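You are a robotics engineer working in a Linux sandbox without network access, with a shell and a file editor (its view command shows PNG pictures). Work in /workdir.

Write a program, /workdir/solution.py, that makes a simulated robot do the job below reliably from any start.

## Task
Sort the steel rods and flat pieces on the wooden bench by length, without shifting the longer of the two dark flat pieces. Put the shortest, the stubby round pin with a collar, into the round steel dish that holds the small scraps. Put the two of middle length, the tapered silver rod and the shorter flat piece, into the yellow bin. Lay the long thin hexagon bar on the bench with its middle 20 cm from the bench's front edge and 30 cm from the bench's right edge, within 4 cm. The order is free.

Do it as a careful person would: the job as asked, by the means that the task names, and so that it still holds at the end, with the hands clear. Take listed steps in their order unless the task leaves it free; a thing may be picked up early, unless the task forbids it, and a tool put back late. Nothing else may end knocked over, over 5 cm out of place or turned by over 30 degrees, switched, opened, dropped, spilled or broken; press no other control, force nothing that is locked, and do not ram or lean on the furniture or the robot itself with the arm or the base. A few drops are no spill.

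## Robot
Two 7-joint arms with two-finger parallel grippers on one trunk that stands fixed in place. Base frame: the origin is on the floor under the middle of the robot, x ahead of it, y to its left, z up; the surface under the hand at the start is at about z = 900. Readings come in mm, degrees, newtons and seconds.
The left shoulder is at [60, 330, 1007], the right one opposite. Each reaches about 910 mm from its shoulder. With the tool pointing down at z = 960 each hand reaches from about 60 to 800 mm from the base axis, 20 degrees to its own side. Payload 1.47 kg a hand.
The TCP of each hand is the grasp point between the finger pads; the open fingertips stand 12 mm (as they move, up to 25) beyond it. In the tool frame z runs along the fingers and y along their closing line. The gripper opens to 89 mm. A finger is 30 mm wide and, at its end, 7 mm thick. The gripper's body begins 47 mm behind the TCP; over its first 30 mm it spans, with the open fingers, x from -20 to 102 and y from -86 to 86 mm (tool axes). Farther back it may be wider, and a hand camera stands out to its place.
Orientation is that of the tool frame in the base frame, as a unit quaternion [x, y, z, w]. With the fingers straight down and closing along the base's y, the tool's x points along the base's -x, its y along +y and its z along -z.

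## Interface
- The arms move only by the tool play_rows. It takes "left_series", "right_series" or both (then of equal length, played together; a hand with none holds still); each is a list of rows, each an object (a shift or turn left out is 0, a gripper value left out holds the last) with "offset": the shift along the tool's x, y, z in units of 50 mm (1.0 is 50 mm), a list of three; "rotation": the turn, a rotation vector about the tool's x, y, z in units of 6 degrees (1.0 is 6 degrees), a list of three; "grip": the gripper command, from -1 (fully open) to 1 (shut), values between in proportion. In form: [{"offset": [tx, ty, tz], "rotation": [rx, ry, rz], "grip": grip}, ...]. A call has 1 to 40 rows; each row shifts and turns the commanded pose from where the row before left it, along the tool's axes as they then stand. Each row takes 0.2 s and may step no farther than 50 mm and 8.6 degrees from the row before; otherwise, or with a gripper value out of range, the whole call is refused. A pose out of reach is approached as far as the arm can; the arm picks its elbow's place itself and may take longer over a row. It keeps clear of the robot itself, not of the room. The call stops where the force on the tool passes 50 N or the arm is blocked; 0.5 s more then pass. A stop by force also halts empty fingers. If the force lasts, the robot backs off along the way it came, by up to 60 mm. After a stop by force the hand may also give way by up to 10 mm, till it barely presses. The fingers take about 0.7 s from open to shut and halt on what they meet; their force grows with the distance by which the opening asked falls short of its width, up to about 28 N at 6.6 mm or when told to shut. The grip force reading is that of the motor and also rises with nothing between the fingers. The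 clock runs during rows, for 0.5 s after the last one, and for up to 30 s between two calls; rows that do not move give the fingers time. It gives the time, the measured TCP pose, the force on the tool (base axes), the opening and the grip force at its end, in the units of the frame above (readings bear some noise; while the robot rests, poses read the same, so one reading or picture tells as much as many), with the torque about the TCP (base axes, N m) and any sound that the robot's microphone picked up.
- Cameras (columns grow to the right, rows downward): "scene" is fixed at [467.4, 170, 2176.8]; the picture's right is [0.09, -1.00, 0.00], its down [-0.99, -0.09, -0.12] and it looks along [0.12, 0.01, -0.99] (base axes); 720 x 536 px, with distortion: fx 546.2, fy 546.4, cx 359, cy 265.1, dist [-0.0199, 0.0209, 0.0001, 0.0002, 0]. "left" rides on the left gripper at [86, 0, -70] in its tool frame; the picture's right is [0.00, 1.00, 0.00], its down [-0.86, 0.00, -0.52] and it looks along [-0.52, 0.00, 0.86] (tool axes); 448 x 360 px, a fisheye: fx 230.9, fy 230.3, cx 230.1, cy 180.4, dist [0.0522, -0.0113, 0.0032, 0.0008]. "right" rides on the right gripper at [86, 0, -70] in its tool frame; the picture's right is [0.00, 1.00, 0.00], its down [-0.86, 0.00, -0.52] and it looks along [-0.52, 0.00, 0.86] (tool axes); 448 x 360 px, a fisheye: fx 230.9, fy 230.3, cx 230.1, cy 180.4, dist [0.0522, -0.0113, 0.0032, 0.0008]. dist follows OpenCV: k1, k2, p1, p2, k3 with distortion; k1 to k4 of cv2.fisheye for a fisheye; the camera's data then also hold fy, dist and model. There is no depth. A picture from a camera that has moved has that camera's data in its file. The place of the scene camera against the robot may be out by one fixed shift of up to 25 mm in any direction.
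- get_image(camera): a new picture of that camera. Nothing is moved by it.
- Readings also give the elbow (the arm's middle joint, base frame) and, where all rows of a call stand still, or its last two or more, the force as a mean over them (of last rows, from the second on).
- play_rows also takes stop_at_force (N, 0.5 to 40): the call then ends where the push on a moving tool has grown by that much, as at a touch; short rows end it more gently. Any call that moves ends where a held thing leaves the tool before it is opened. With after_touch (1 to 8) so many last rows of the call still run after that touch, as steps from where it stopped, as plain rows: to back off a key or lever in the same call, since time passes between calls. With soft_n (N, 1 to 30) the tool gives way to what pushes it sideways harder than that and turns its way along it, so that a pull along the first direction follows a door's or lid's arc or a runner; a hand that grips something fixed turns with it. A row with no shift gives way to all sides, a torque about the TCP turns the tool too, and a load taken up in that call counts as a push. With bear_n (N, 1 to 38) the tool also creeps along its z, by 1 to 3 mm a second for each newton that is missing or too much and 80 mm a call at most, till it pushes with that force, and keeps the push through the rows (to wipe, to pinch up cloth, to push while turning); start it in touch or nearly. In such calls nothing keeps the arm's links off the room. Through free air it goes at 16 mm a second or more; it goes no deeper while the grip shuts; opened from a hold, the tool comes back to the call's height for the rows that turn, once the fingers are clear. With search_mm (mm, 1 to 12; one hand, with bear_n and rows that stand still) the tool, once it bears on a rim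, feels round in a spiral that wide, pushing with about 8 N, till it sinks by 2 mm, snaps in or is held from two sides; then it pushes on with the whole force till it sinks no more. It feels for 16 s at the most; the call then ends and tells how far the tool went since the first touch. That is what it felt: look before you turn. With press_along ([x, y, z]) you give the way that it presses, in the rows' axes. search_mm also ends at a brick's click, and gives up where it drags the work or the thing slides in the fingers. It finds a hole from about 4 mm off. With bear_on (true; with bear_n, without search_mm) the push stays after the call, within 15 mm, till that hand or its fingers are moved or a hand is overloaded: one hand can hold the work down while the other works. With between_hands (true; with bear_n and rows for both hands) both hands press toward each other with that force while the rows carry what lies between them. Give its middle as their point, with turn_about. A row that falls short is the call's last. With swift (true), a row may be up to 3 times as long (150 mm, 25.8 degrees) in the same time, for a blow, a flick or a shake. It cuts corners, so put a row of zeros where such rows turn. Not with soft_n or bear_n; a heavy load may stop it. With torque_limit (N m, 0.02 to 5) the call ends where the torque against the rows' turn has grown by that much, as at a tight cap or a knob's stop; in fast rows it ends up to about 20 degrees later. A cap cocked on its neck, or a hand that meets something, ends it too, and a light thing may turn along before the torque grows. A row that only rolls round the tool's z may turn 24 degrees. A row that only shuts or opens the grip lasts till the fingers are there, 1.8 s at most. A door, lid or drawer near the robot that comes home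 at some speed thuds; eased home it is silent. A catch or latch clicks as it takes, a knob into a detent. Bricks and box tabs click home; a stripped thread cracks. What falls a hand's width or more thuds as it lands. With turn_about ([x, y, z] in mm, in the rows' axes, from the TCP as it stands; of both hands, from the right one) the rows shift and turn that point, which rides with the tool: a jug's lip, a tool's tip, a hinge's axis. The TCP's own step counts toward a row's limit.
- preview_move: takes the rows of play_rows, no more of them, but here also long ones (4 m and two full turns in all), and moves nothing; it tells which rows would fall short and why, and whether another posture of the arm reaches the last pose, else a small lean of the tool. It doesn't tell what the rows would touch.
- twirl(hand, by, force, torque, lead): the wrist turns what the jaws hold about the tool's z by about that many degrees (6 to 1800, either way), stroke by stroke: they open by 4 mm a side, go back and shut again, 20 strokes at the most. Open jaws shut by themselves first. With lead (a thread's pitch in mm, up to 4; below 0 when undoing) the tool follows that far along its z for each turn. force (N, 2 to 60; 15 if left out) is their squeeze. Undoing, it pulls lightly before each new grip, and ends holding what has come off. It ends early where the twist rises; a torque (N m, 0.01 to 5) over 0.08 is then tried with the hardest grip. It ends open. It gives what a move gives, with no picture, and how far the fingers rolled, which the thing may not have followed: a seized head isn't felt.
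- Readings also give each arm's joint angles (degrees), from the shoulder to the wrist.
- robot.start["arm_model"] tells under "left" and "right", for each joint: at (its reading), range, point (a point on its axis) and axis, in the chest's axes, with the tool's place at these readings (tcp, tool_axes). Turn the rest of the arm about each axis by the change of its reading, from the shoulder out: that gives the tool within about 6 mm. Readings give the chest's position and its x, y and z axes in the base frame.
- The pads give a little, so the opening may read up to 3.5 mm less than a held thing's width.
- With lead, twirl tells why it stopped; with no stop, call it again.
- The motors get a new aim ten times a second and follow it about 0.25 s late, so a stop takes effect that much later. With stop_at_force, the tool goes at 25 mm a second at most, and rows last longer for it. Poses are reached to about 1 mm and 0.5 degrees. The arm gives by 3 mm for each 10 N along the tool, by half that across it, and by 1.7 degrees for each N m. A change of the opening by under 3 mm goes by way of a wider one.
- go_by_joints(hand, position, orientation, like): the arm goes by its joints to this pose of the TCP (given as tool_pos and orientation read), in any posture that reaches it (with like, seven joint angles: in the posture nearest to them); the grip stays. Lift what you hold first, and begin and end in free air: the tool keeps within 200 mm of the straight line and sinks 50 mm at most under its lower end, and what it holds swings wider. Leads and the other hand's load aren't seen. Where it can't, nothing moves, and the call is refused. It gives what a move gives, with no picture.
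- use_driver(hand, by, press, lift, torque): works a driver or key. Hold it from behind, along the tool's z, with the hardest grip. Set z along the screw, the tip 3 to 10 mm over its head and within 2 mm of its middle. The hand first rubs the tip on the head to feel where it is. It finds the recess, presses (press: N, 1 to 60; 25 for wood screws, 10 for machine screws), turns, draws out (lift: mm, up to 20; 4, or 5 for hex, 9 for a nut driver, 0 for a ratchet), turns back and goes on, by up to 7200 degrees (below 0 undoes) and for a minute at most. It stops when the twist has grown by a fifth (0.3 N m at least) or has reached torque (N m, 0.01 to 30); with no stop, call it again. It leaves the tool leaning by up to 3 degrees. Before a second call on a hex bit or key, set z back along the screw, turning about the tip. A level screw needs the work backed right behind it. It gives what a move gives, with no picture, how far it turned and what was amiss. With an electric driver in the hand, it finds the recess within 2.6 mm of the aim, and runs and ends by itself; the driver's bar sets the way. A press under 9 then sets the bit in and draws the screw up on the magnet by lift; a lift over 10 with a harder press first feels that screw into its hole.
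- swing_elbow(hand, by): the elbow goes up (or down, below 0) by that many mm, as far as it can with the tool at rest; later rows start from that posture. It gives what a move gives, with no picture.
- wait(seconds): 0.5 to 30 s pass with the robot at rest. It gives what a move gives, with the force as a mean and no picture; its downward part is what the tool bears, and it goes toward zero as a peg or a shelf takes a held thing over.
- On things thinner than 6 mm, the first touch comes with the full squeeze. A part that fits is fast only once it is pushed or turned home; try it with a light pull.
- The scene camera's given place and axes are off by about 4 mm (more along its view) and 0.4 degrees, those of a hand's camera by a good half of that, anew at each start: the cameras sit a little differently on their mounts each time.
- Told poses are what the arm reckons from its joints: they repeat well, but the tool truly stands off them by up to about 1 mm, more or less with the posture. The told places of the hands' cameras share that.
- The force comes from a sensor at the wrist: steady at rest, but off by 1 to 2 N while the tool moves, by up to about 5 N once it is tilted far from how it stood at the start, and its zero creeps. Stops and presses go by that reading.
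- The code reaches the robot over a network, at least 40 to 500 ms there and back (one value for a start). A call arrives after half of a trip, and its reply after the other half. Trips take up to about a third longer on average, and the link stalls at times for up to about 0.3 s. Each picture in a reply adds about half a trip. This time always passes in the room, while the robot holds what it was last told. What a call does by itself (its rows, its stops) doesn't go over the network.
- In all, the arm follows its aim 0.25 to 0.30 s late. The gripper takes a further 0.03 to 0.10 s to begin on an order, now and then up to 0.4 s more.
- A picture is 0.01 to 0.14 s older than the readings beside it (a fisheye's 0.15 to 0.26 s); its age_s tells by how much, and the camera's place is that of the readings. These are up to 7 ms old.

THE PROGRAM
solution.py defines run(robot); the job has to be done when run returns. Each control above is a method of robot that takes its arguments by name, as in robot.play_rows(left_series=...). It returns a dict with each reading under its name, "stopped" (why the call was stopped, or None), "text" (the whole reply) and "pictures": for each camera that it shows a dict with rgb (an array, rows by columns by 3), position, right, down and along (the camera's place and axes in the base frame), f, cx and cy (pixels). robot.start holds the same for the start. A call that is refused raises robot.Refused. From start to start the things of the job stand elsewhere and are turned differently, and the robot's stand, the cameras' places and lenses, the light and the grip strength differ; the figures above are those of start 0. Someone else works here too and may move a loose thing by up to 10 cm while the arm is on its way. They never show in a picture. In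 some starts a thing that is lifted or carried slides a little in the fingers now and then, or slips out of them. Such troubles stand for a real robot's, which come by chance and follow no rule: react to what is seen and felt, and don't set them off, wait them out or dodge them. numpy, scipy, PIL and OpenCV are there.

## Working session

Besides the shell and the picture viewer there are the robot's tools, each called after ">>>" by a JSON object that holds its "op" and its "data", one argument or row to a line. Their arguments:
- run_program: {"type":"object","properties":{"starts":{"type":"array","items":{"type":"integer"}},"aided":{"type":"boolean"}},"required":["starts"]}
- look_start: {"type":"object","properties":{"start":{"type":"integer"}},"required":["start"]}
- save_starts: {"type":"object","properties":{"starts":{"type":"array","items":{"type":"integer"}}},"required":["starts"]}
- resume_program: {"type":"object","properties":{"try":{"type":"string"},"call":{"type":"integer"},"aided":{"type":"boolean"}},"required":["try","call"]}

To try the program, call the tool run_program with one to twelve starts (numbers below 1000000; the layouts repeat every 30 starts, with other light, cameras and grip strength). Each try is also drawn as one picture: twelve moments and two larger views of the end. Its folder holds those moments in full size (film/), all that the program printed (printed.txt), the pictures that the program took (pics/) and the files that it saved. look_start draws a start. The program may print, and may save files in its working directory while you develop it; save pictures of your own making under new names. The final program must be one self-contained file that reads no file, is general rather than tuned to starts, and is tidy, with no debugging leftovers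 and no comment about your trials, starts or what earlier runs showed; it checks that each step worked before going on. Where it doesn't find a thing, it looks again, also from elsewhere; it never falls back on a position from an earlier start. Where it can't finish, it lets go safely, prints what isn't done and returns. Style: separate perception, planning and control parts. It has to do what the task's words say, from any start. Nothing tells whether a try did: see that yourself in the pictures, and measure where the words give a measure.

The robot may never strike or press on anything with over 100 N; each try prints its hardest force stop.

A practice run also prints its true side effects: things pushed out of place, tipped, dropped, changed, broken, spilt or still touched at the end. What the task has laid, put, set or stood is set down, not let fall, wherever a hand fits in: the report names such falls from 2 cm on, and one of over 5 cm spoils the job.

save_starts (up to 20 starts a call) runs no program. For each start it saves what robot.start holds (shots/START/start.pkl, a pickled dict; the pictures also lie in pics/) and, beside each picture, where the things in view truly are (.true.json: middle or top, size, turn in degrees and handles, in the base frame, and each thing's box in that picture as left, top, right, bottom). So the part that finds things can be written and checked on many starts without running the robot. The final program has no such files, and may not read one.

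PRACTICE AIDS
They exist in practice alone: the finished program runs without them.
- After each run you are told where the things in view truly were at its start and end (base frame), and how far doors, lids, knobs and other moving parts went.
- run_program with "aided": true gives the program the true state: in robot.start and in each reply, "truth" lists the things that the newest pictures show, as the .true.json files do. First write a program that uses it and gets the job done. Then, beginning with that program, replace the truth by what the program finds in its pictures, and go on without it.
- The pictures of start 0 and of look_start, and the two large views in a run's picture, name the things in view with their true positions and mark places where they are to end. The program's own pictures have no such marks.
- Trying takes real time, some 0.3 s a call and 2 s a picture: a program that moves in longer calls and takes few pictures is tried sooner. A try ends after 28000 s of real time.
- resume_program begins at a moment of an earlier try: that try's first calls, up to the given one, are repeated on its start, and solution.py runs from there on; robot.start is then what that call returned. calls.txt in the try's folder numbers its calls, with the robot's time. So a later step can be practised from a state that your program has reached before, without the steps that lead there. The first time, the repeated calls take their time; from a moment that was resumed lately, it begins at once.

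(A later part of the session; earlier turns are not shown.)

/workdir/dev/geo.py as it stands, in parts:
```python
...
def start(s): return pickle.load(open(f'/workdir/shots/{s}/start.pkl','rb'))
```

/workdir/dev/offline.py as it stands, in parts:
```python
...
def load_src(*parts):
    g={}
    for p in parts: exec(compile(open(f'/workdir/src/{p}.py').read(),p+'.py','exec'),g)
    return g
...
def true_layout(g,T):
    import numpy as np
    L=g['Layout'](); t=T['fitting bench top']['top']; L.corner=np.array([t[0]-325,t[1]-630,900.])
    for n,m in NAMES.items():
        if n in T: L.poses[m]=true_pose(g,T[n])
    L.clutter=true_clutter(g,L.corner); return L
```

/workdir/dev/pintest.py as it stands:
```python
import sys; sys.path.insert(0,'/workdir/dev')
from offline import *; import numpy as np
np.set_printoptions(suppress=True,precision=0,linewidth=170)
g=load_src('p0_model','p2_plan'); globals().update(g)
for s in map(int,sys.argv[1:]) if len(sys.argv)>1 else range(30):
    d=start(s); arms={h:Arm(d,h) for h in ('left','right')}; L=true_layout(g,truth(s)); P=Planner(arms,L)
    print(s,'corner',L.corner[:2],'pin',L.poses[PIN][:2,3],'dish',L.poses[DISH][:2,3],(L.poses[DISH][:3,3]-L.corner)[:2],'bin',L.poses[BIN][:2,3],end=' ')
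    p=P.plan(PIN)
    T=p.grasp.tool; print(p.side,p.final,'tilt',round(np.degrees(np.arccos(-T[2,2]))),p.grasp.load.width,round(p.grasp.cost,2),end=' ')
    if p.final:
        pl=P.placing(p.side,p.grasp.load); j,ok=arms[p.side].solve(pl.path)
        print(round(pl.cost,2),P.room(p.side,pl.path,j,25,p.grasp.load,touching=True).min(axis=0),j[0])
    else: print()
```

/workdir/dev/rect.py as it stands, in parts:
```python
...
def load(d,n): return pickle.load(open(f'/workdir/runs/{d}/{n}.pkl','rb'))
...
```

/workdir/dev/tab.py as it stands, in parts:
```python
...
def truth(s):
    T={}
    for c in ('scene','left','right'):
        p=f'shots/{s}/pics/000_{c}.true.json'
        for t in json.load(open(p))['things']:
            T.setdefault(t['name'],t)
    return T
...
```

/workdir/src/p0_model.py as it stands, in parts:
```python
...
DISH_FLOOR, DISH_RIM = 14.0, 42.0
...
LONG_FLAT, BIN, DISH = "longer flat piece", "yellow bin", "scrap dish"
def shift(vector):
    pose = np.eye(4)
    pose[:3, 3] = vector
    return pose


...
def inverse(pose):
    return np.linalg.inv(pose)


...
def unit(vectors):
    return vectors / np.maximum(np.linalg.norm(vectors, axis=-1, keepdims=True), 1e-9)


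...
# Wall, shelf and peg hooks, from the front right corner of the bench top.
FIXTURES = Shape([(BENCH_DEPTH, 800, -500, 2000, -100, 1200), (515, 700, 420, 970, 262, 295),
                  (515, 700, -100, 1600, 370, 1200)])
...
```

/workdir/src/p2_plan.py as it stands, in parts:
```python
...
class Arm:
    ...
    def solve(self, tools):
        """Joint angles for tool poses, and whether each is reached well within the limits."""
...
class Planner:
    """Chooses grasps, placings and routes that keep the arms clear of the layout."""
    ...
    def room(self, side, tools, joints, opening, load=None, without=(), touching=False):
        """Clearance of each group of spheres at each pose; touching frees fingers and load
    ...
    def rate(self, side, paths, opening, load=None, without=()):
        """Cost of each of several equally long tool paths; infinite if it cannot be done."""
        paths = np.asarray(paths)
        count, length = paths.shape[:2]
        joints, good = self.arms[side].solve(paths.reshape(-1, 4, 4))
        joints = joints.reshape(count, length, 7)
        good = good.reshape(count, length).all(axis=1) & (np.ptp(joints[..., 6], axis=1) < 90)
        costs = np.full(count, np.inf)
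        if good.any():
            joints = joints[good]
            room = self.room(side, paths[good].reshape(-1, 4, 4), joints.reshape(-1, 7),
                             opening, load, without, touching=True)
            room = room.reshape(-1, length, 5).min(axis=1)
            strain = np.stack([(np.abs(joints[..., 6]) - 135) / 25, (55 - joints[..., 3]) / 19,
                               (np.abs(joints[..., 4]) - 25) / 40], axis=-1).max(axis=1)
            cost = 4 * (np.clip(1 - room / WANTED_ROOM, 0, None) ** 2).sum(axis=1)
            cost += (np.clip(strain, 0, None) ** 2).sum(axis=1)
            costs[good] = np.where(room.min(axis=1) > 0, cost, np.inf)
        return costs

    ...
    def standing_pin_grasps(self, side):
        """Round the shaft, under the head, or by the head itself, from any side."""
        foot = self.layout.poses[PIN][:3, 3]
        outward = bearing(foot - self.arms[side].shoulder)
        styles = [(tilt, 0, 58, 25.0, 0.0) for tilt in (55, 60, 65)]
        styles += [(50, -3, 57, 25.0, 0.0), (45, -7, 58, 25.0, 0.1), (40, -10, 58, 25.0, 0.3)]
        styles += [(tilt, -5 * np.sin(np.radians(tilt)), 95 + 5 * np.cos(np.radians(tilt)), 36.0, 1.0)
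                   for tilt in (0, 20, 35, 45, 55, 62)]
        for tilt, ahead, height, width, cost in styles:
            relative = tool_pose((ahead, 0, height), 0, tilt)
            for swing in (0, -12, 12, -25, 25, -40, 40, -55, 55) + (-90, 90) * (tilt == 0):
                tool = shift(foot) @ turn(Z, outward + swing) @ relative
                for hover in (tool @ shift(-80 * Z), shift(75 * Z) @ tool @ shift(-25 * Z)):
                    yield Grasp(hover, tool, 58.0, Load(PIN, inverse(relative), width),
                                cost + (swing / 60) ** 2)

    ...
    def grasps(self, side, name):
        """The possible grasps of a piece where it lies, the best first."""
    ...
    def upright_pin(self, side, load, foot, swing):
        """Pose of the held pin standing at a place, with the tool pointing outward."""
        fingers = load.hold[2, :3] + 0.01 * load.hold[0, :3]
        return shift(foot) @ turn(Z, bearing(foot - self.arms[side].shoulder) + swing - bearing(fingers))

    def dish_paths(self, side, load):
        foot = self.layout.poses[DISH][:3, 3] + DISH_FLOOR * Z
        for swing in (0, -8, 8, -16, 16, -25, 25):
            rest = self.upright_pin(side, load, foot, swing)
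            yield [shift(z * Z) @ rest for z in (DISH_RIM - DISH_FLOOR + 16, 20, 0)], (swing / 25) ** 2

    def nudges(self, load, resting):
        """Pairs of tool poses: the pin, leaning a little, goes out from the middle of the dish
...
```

View /workdir/v/a.png

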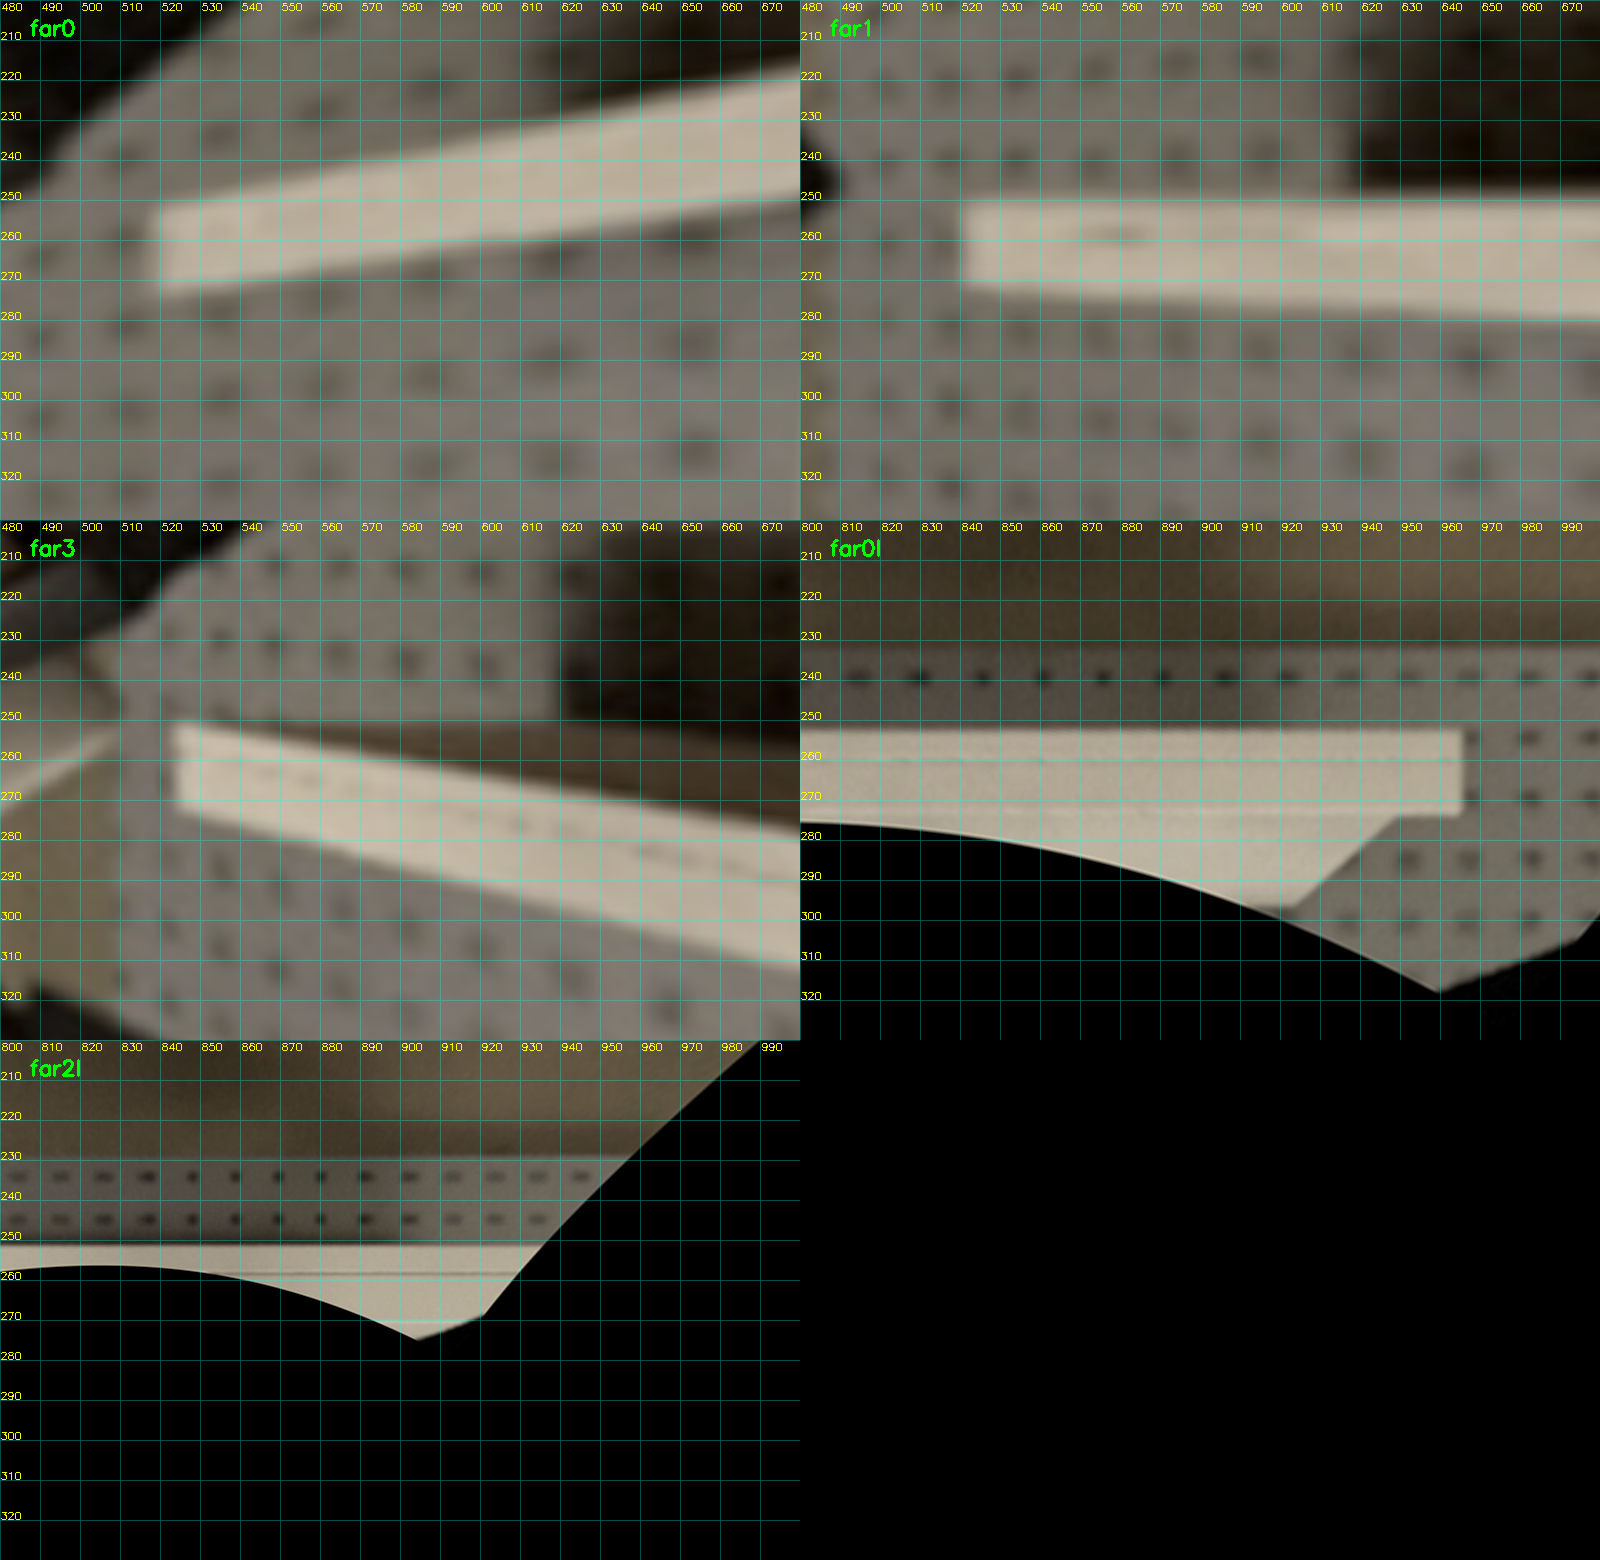

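```bash
cd /workdir && python - <<'E'
import re
p='src/p0_model.py'; s=open(p).read()
s=s.replace("(515, 700, 420, 970, 262, 295)","(520, 700, 420, 970, 250, 274)")
open(p,'w').write(s)
p='src/p2_plan.py'; s=open(p).read()
s=s.replace("""        styles = [(tilt, 0, 58, 25.0, 0.0) for tilt in (55, 60, 65)]
        styles += [(50, -3, 57, 25.0, 0.0), (45, -7, 58, 25.0, 0.1), (40, -10, 58, 25.0, 0.3)]
""","""        styles = [(tilt, (tilt - 65) / 2, height, 25.0, 0.0)
                  for tilt, height in product((40, 45, 50, 55, 60, 65), (43, 55))]
""")
s=s.replace("""        foot = self.layout.poses[DISH][:3, 3] + DISH_FLOOR * Z
        for swing in (0, -8, 8, -16, 16, -25, 25):
            rest = self.upright_pin(side, load, foot, swing)
            yield [shift(z * Z) @ rest for z in (DISH_RIM - DISH_FLOOR + 16, 20, 0)], (swing / 25) ** 2
""","""        \"\"\"Poses of the pin on its way into the dish: in low from the front, because of the shelf.\"\"\"
        foot = self.layout.poses[DISH][:3, 3] + DISH_FLOOR * Z
        over = DISH_RIM - DISH_FLOOR + 10
        for swing in (0, -8, 8, -16, 16, -25, 25):
            rest = self.upright_pin(side, load, foot, swing)
            inward = -unit((rest @ inverse(load.hold))[:3, 2] * (1, 1, 0))
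            stages = ((115, over + 5), (75, over), (34, over), (15, 21), (0, 18), (0, 0))
            yield [shift(back * inward + up * Z) @ rest for back, up in stages], (swing / 25) ** 2
""")
s=s.replace("""            strain = np.stack([(np.abs(joints[..., 6]) - 135) / 25, (55 - joints[..., 3]) / 19,
                               (np.abs(joints[..., 4]) - 25) / 40], axis=-1).max(axis=1)
""","""            strain = np.stack([(55 - joints[..., 3]) / 19, (np.abs(joints[..., 4]) - 25) / 40,
                               (18 - joints[..., 5]) / 18, (np.abs(joints[..., 6]) - 135) / 25],
                              axis=-1).max(axis=1)
""")
open(p,'w').write(s)
E
sed -i 's/round(p.grasp.cost,2),end/round(T[2,3]-900),round(p.grasp.cost,2),end/' dev/pintest.py; time python dev/pintest.py | cut -d' ' -f1,8-
```

```text
0 280.] dish [866. 313.] [566. 863.] bin [561. 608.] left True tilt 40 25.0 43 1.64 1.07 [27. 29. 10. 38. 10.] [  1.  17.   0. 108.  -0.  15.   0.]
1 316.] dish [731. 265.] [481. 815.] bin [402. 509.] left True tilt 40 25.0 55 1.76 0.93 [34. 40. 31. 38. 10.] [  7.  -7.   0. 134. -25.  15.  31.]
2 138.] dish [910. 146.] [510. 796.] bin [569. 362.] left True tilt 55 25.0 55 1.92 4.14 [37. 35. 27. 17. 10.] [ 14.  29.   0.  93.  57.   6. -60.]
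3  25.] dish [684. 210.] [534. 810.] bin [343. 510.] right True tilt 40 25.0 43 1.28 0.85 [27. 29. 11. 38. 10.] [ 41.  21.   0. 103.  -0.  17.   0.]
4 284.] dish [830. 121.] [480. 771.] bin [561. 430.] left True tilt 40 25.0 55 1.34 0.11 [34. 40. 32. 38. 10.] [ 15.  15.   0. 109.   0.  16.  -0.]
5 293.] dish [784. 180.] [534. 780.] bin [448. 494.] left True tilt 40 25.0 43 1.63 0.94 [27. 29. 13. 38. 10.] [ 13.   6.   0. 122. -25.  14.  31.]
6 334.] dish [773. 232.] [573. 782.] bin [408. 541.] left True tilt 40 25.0 43 1.33 1.64 [27. 29. 10. 38. 10.] [  7.   2.   0. 126.  25.  14. -32.]
7 397.] dish [845. 222.] [545. 822.] bin [552. 433.] left False tilt 20 36.0 100 1.0 
8 262.] dish [729. 136.] [529. 836.] bin [392. 482.] right True tilt 45 25.0 43 0.52 0.5 [27. 28. 18. 38. 10.] [ 35.  19.   0. 106. -31.  11.  36.]
9 270.] dish [909. 163.] [559. 763.] bin [525. 480.] left True tilt 50 25.0 43 1.64 2.5 [27. 26. 10. 38. 10.] [11. 28.  0. 99. -0.  4.  0.]
10  79.] dish [836. 103.] [536. 853.] bin [532. 271.] left True tilt 40 25.0 43 1.15 1.03 [27. 29. 13. 38. 10.] [ 21.  20.   0. 101. -33.  24.  46.]
11 348.] dish [899. 243.] [549. 843.] bin [595. 581.] left True tilt 45 25.0 43 1.52 1.33 [27. 28. 10. 38. 10.] [  6.  24.   0. 102.  -0.  10.   0.]
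12 170.] dish [710. 160.] [510. 810.] bin [469. 299.] right True tilt 40 25.0 55 0.73 0.11 [34. 40. 17. 38. 10.] [ 37.  18.   0. 105.   0.  18.  -0.]
13 134.] dish [771. 278.] [571. 828.] bin [381. 552.] left True tilt 40 25.0 43 1.22 1.71 [27. 29. 10. 38. 10.] [  3.   1.   0. 127.  26.  13. -32.]
14 181.] dish [755. 184.] [555. 784.] bin [465. 437.] left True tilt 40 25.0 43 1.63 1.72 [27. 29. 10. 38. 10.] [ 13.   1.   0. 128. -26.  13.  32.]
15 139.] dish [742.  66.] [542. 766.] bin [386. 465.] right True tilt 40 25.0 43 0.77 1.1 [27. 29. 11. 38. 10.] [ 32.  15.   0. 110. -22.  17.  28.]
16  57.] dish [865. 189.] [565. 789.] bin [438. 426.] left True tilt 40 25.0 43 0.78 1.02 [27. 29. 10. 38. 10.] [ 10.  19.   0. 105.  -0.  16.  -0.]
17 248.] dish [750. 230.] [500. 830.] bin [457. 405.] left True tilt 40 25.0 55 1.41 0.73 [34. 20. 21. 38. 10.] [  7.  -3.   0. 130.  24.  15. -31.]
18  98.] dish [789. 246.] [439. 846.] bin [464. 448.] left True tilt 40 25.0 55 0.65 0.46 [34. 40. 50. 38. 10.] [  8.   4.   0. 122. -23.  16.  29.]
19 203.] dish [789. 118.] [539. 818.] bin [488. 378.] right True tilt 50 25.0 43 1.68 0.94 [27. 26. 17. 38. 10.] [ 31.  27.   0.  97. -42.   8.  46.]
20 244.] dish [735. 140.] [535. 740.] bin [381. 515.] right True tilt 45 25.0 43 0.51 0.96 [27. 16. 15. 38. 10.] [ 38.  22.   0. 100. -44.  20.  56.]
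21 170.] dish [797. 130.] [547. 780.] bin [485. 364.] left True tilt 40 25.0 43 1.2 1.3 [27. 29. 10. 38. 10.] [ 14.  10.   0. 116.  23.  15. -30.]
22 323.] dish [853. 174.] [553. 774.] bin [555. 518.] left True tilt 40 25.0 43 1.62 1.06 [27. 29. 10. 38. 10.] [ 11.  17.   0. 107.  -0.  15.   0.]
23 152.] dish [933. 196.] [533. 846.] bin [581. 432.] left False tilt 45 25.0 55 0.65 
24 273.] dish [756. 153.] [556. 753.] bin [432. 596.] right True tilt 50 25.0 43 0.53 2.21 [27. 22. 10. 38. 10.] [ 38.  26.   0.  95. -55.  18.  66.]
25  18.] dish [848. 188.] [548. 788.] bin [555. 474.] left True tilt 40 25.0 43 0.77 1.1 [27. 29. 10. 38. 10.] [ 10.  16.   0. 109.  -0.  15.   0.]
26 326.] dish [775. 146.] [475. 746.] bin [385. 493.] left True tilt 40 25.0 43 1.17 0.53 [27. 29. 44. 38. 10.] [ 13.   6.   0. 122.  25.  14. -31.]
27 102.] dish [901.  57.] [551. 807.] bin [613. 289.] left False tilt 20 36.0 100 1.0 
28 220.] dish [802. 192.] [552. 842.] bin [554. 393.] left True tilt 40 25.0 43 1.52 1.66 [27. 29. 10. 38. 10.] [ 15.  10.   0. 114. -37.  22.  51.]
29 325.] dish [790. 224.] [540. 774.] bin [507. 518.] left True tilt 40 25.0 43 1.29 1.27 [27. 29. 11. 38. 10.] [  9.   5.   0. 122. -25.  14.  31.]
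real	0m52.424s
user	0m51.092s
sys	0m1.141s
```

```bash
cd /workdir && cat > dev/pin2.py <<'E'
import sys; sys.path.insert(0,'/workdir/dev')
from offline import *; import numpy as np
np.set_printoptions(suppress=True,precision=0,linewidth=170)
g=load_src('p0_model','p2_plan'); globals().update(g)
s=int(sys.argv[1])
d=start(s); arms={h:Arm(d,h) for h in ('left','right')}; L=true_layout(g,truth(s)); P=Planner(arms,L)
seen=set(); ok={gr.load.hold.round(2).tobytes():gr.cost for gr in P.grasps('left',PIN)[::-1]}
for gr in P.standing_pin_grasps('left'):
    k=gr.load.hold.round(2).tobytes()
    if k in seen: continue
    seen.add(k); print('tilt',round(np.degrees(np.arccos(-gr.tool[2,2]))),'h',round(gr.tool[2,3]-900),'grasp',ok.get(k))
    for path,c in list(P.dish_paths('left',gr.load))[:5]:
        path=np.array(path)@inverse(gr.load.hold); path=np.array(list(path)+[shift(8*Z)@o for _,o in P.nudges(gr.load,path[-1])])
        j,good=arms['left'].solve(path)
        if good[:6].all(): print('    ',round(c,2),good.astype(int),P.room('left',path[good],j[good],25,gr.load,touching=True).min(axis=0),j[5])
E
python dev/pin2.py 23; python dev/pin2.py 27 | head -50
```

```text
tilt 40 h 43 grasp 0.7117643725605882
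tilt 40 h 55 grasp 0.6755281738262554
tilt 45 h 43 grasp 0.7659564463677382
tilt 45 h 55 grasp 0.6451316830884495
tilt 50 h 43 grasp 1.4853605907300897
     0.0 [1 1 1 1 1 1 0 1 0 1] [24. 23. 23. 16. 10.] [ 9. 65.  0. 42. -0. 23. -0.]
     0.1 [1 1 1 1 1 1 0 1 0 1] [24. 23. 22. 12. 10.] [  8.  66.   0.  40.  16.  25. -20.]
     0.1 [1 1 1 1 1 1 0 1 0 1] [24. 23. 23. 20. 10.] [  9.  66.   0.  40. -16.  25.  20.]
tilt 50 h 55 grasp 1.3549417111121311
     0.0 [1 1 1 1 1 1 0 1 0 1] [31. 34. 16. 22. 10.] [ 9. 64.  0. 41. -0. 24. -0.]
     0.1 [1 1 1 1 1 1 0 1 0 1] [31. 34. 15. 18. 10.] [  8.  65.   0.  39.  15.  27. -19.]
     0.1 [1 1 1 1 1 1 0 1 0 1] [31. 34. 17. 27. 10.] [ 10.  65.   0.  39. -15.  27.  19.]
tilt 55 h 43 grasp 1.8387206806426297
     0.0 [1 1 1 1 1 1 0 1 0 1] [25. 22. 29. 11. 10.] [ 9. 63.  0. 48. -0. 13. -0.]
     0.1 [1 1 1 1 1 1 0 1 0 1] [25. 22. 29. 13. 10.] [  9.  64.   0.  46.  24.  16. -27.]
     0.1 [1 1 1 1 1 1 0 1 0 1] [25. 22. 29.  7. 10.] [  9.  64.   0.  46. -24.  16.  27.]
     0.41 [1 1 1 1 1 1 0 1 0 1] [25. 22. 27.  5. 10.] [  7.  66.   0.  41.  37.  24. -44.]
     0.41 [1 1 1 1 1 1 0 1 0 1] [25. 22. 29. 22. 10.] [ 10.  66.   0.  41. -37.  24.  44.]
tilt 55 h 55 grasp 1.801592122095539
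     0.0 [1 1 1 1 1 1 0 1 0 1] [31. 33. 18. 17. 10.] [ 9. 63.  0. 48. -0. 15. -0.]
     0.1 [1 1 1 1 1 1 0 1 0 1] [31. 33. 18. 17. 10.] [  9.  63.   0.  46.  22.  18. -26.]
     0.1 [1 1 1 1 1 1 0 1 0 1] [31. 33. 18. 15. 10.] [  9.  63.   0.  46. -22.  18.  26.]
     0.41 [1 1 1 1 1 1 0 1 0 1] [31. 33. 18. 11. 10.] [  7.  65.   0.  40.  35.  25. -43.]
     0.41 [1 1 1 1 1 1 0 1 0 1] [31. 33. 18. 28. 10.] [ 10.  65.   0.  40. -35.  25.  43.]
tilt 60 h 43 grasp 2.36992726847714
     0.0 [1 1 1 1 1 1 1 1 1 1] [26. 18. 22. -9. 10.] [ 9. 64.  0. 52.  0.  5. -0.]
     0.1 [1 1 1 1 1 1 1 1 0 1] [26. 18. 22.  8. 10.] [ 10.  64.   0.  48.  36.  10. -39.]
     0.1 [1 1 1 1 1 1 0 1 1 1] [26. 18. 22. -4. 10.] [  7.  64.   0.  48. -36.  10.  39.]
     0.41 [1 1 1 1 1 1 0 1 0 1] [26. 18. 22.  8. 10.] [  8.  65.   0.  43.  50.  19. -57.]
     0.41 [1 1 1 1 1 1 0 1 0 1] [26. 18. 22. 13. 10.] [  9.  65.   0.  43. -50.  19.  57.]
tilt 60 h 55 grasp 2.1456989058125657
     0.0 [1 1 1 1 1 1 0 1 0 1] [32. 30. 22.  1. 10.] [ 9. 63.  0. 51.  0.  6. -0.]
     0.1 [1 1 1 1 1 1 0 1 0 1] [32. 30. 22. 19. 10.] [ 10.  63.   0.  48.  34.  11. -37.]
     0.1 [1 1 1 1 1 1 0 1 0 1] [32. 30. 22.  5. 10.] [  8.  63.   0.  48. -34.  11.  37.]
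     0.41 [1 1 1 1 1 1 0 1 0 1] [32. 30. 22. 12. 10.] [  8.  65.   0.  43.  48.  19. -55.]
     0.41 [1 1 1 1 1 1 0 1 0 1] [32. 30. 22. 19. 10.] [  9.  65.   0.  43. -48.  19.  55.]
tilt 65 h 43 grasp 3.796862468738456
tilt 65 h 55 grasp 2.540687227916184
tilt 0 h 100 grasp None
tilt 20 h 100 grasp 1.0
tilt 35 h 99 grasp 1.0
tilt 45 h 99 grasp 1.0851522062554002
tilt 55 h 98 grasp 2.5730535322830743
     0.0 [1 1 1 1 1 1 0 1 0 1] [ 61.  61. -14.  35.  10.] [ 9. 61.  0. 43. -0. 21. -0.]
     0.1 [1 1 1 1 1 1 0 1 0 1] [ 61.  57. -15.  36.  10.] [  8.  62.   0.  41.  18.  23. -22.]
     0.1 [1 1 1 1 1 1 0 1 0 1] [ 61.  63. -14.  38.  10.] [  9.  62.   0.  41. -18.  23.  22.]
tilt 62 h 97 grasp 3.1465609197648274
     0.0 [1 1 1 1 1 1 0 1 0 1] [62. 63.  1. 13. 10.] [ 9. 59.  0. 53.  0.  7. -0.]
     0.1 [1 1 1 1 1 1 0 1 0 1] [62. 57. -0. 38. 10.] [ 10.  59.   0.  49.  34.  11. -37.]
     0.1 [1 1 1 1 1 1 0 1 0 1] [62. 66.  1. 30. 10.] [  8.  59.   0.  49. -34.  11.  37.]
     0.41 [1 1 1 1 1 1 0 1 0 1] [62. 53. -2. 35. 10.] [  8.  61.   0.  44.  48.  20. -54.]
     0.41 [1 1 1 1 1 1 0 1 0 1] [62. 66.  1. 38. 10.] [  9.  61.   0.  44. -48.  20.  54.]
tilt 40 h 43 grasp 1.8684668182764361
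tilt 40 h 55 grasp 1.8257128852245745
tilt 45 h 43 grasp 1.7490873488578256
tilt 45 h 55 grasp 1.7102631766492034
tilt 50 h 43 grasp 1.8521852924267792
     0.0 [1 1 1 1 1 1 0 1 0 1] [ 24.  23.  11. -14.  10.] [18. 65.  0. 41. -0. 23.  0.]
     0.1 [1 1 1 1 1 1 0 1 0 1] [24. 23. 11. -8. 10.] [ 17.  66.   0.  39.  15.  26. -20.]
     0.1 [1 1 1 1 1 1 0 1 0 1] [24. 23. 12. -8. 10.] [ 19.  66.   0.  39. -16.  26.  20.]
tilt 50 h 55 grasp 1.804932798706837
     0.0 [1 1 1 1 1 1 0 1 0 1] [31. 34.  1. -4. 10.] [18. 65.  0. 40. -0. 25.  0.]
tilt 55 h 43 grasp 2.1216974133831132
     0.0 [1 1 1 1 1 1 0 1 0 1] [ 25.  22.  16. -32.  10.] [18. 64.  0. 48. -0. 14.  0.]
     0.1 [1 1 1 1 1 1 0 1 0 1] [ 25.  22.  15. -17.  10.] [ 18.  64.   0.  45.  23.  17. -27.]
     0.1 [1 1 1 1 1 1 0 1 0 1] [ 25.  22.  17. -17.  10.] [ 18.  65.   0.  45. -23.  17.  27.]
     0.41 [1 1 1 1 1 1 0 1 0 1] [ 25.  13.   3. -11.  10.] [ 17.  67.   0.  40.  36.  24. -44.]
     0.41 [1 1 1 1 1 1 0 1 0 1] [25. 22. 18. -9. 10.] [ 19.  67.   0.  40. -36.  24.  44.]
tilt 55 h 55 grasp 2.068901889941719
     0.0 [1 1 1 1 1 1 0 1 0 1] [ 31.  33.   7. -21.  10.] [18. 63.  0. 47. -0. 15.  0.]
     0.1 [1 1 1 1 1 1 0 1 0 1] [31. 33.  5. -8. 10.] [ 18.  64.   0.  45.  22.  18. -26.]
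     0.1 [1 1 1 1 1 1 0 1 0 1] [31. 33.  8. -8. 10.] [ 18.  64.   0.  45. -22.  18.  26.]
     0.41 [1 1 1 1 1 1 0 1 0 1] [31. 23.  2. -1. 10.] [ 16.  66.   0.  39.  35.  25. -42.]
     0.41 [1 1 1 1 1 1 0 1 0 1] [31. 33.  9.  0. 10.] [ 19.  66.   0.  39. -35.  25.  42.]
tilt 60 h 43 grasp 2.4774300646568945
     0.0 [1 1 1 1 1 1 0 1 0 1] [ 26.  18.  22. -40.  10.] [18. 64.  0. 51. -0.  5.  0.]
     0.1 [1 1 1 1 1 1 0 1 0 1] [ 26.  18.  18. -27.  10.] [ 19.  65.   0.  47.  36.  10. -39.]
     0.1 [1 1 1 1 1 1 0 1 0 1] [ 26.  18.  22. -28.  10.] [ 17.  65.   0.  47. -36.  10.  39.]
     0.41 [1 1 1 1 1 1 0 1 0 1] [ 26.   6.  -0. -18.  10.] [ 18.  66.   0.  42.  49.  19. -56.]
     0.41 [1 1 1 1 1 1 0 1 0 1] [ 26.  18.  22. -18.  10.] [ 18.  66.   0.  42. -49.  19.  56.]
tilt 60 h 55 grasp 2.42247570605326
     0.0 [1 1 1 1 1 1 0 1 0 1] [ 32.  30.  14. -38.  10.] [18. 63.  0. 51. -0.  6.  0.]
     0.1 [1 1 1 1 1 1 0 1 0 1] [ 32.  27.  12. -19.  10.] [ 19.  64.   0.  47.  34.  11. -37.]
     0.1 [1 1 1 1 1 1 0 1 0 1] [ 32.  30.  16. -19.  10.] [ 17.  64.   0.  47. -34.  11.  37.]
     0.41 [1 1 1 1 1 1 0 1 0 1] [32. 15.  3. -9. 10.] [ 17.  65.   0.  42.  47.  20. -54.]
     0.41 [1 1 1 1 1 1 0 1 0 1] [32. 30. 17. -9. 10.] [ 19.  65.   0.  42. -47.  20.  54.]
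tilt 65 h 43 grasp 2.842142413035711
tilt 65 h 55 grasp 2.788375560615921
tilt 0 h 100 grasp 1.4174796451369058
tilt 20 h 100 grasp 1.0
tilt 35 h 99 grasp 1.8456313681056653
tilt 45 h 99 grasp 2.319561423525885
tilt 55 h 98 grasp 2.8941561119302106
     0.0 [1 1 1 1 1 1 0 1 0 1] [ 61.  43. -25.  16.  10.] [18. 62.  0. 42. -0. 21.  0.]
     0.1 [1 1 1 1 1 1 0 1 0 1] [ 61.  39. -25.  26.  10.] [ 17.  63.   0.  40.  18.  24. -21.]
     0.1 [1 1 1 1 1 1 0 1 0 1] [ 61.  47. -25.  26.  10.] [ 19.  63.   0.  40. -18.  24.  21.]
tilt 62 h 97 grasp 3.375340570591579
     0.0 [1 1 1 1 1 1 0 1 0 1] [ 62.  57. -18.  -4.  10.] [18. 59.  0. 52. -0.  7.  0.]
     0.1 [1 1 1 1 1 1 0 1 0 1] [ 62.  52. -20.  11.  10.] [ 19.  60.   0.  49.  33.  11. -36.]
     0.1 [1 1 1 1 1 1 0 1 0 1] [ 62.  60. -17.  11.  10.] [ 17.  60.   0.  49. -33.  11.  36.]
     0.41 [1 1 1 1 1 1 0 1 0 1] [ 62.  48. -22.  21.  10.] [ 17.  61.   0.  44.  47.  20. -54.]
     0.41 [1 1 1 1 1 1 0 1 0 1] [ 62.  63. -17.  21.  10.] [ 19.  61.   0.  44. -47.  20.  54.]
```

```bash
cd /workdir && python - <<'E'
import pickle,numpy as np
A=[]
for s in range(30):
    d=pickle.load(open(f'shots/{s}/start.pkl','rb')); A.append(d['left_tool_pos']+d['right_tool_pos']+d['left_joint angles']+d['right_joint angles'])
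np.set_printoptions(suppress=True,precision=0,linewidth=170)
A=np.array(A); print(A.min(0)); print(A.max(0)); print(d.keys()); print(d['arm_model']['left']['range'])
E
grep -n "go_by\|refus" runs/00[34]*/printed.txt | cut -c1-200 | head; cat runs/005_start2/calls.txt | head -20
```

```text
[ 219.   63. 1216.  263. -330. 1216.  -55.  -47.  -50.   69.  -23.  104. -146.  -58.  -53.  -54.   65.  -33.  104. -150.]
[ 410.  679. 1333.  434.   12. 1322.   95.   -8.    8.   99.    1.  132.  130.   94.    3.   28.   99.   19.  128.  153.]
dict_keys(['stopped', 'text', 't', 'left_tool_pos', 'left_orientation', 'left_ft_force', 'left_torque', 'left_width', 'left_grip_force', 'left_joint angles', 'left_elbow', 'right_tool_pos', 'right_orientation', 'right_ft_force', 'right_torque', 'right_width', 'right_grip_force', 'right_joint angles', 'right_elbow', 'chest position', 'chest axes', 'pictures', 'arm_model'])
[[-175.0, 175.0], [-116.0, 118.0], [-175.0, 175.0], [-3.0, 181.0], [-175.0, 175.0], [-95.0, 178.0], [-175.0, 175.0]]
1 2.8 s play_rows
2 5.0 s play_rows
3 5.5 s get_image
4 6.1 s get_image
5 9.8 s play_rows
6 10.2 s get_image
7 10.8 s get_image
8 13.0 s play_rows
9 13.4 s get_image
10 14.0 s get_image
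11 15.6 s play_rows
12 16.1 s get_image
13 16.7 s get_image
14 18.9 s play_rows
15 19.2 s get_image
16 19.8 s get_image
17 21.5 s wait
18 23.0 s play_rows
19 25.7 s play_rows
20 28.5 s play_rows
```

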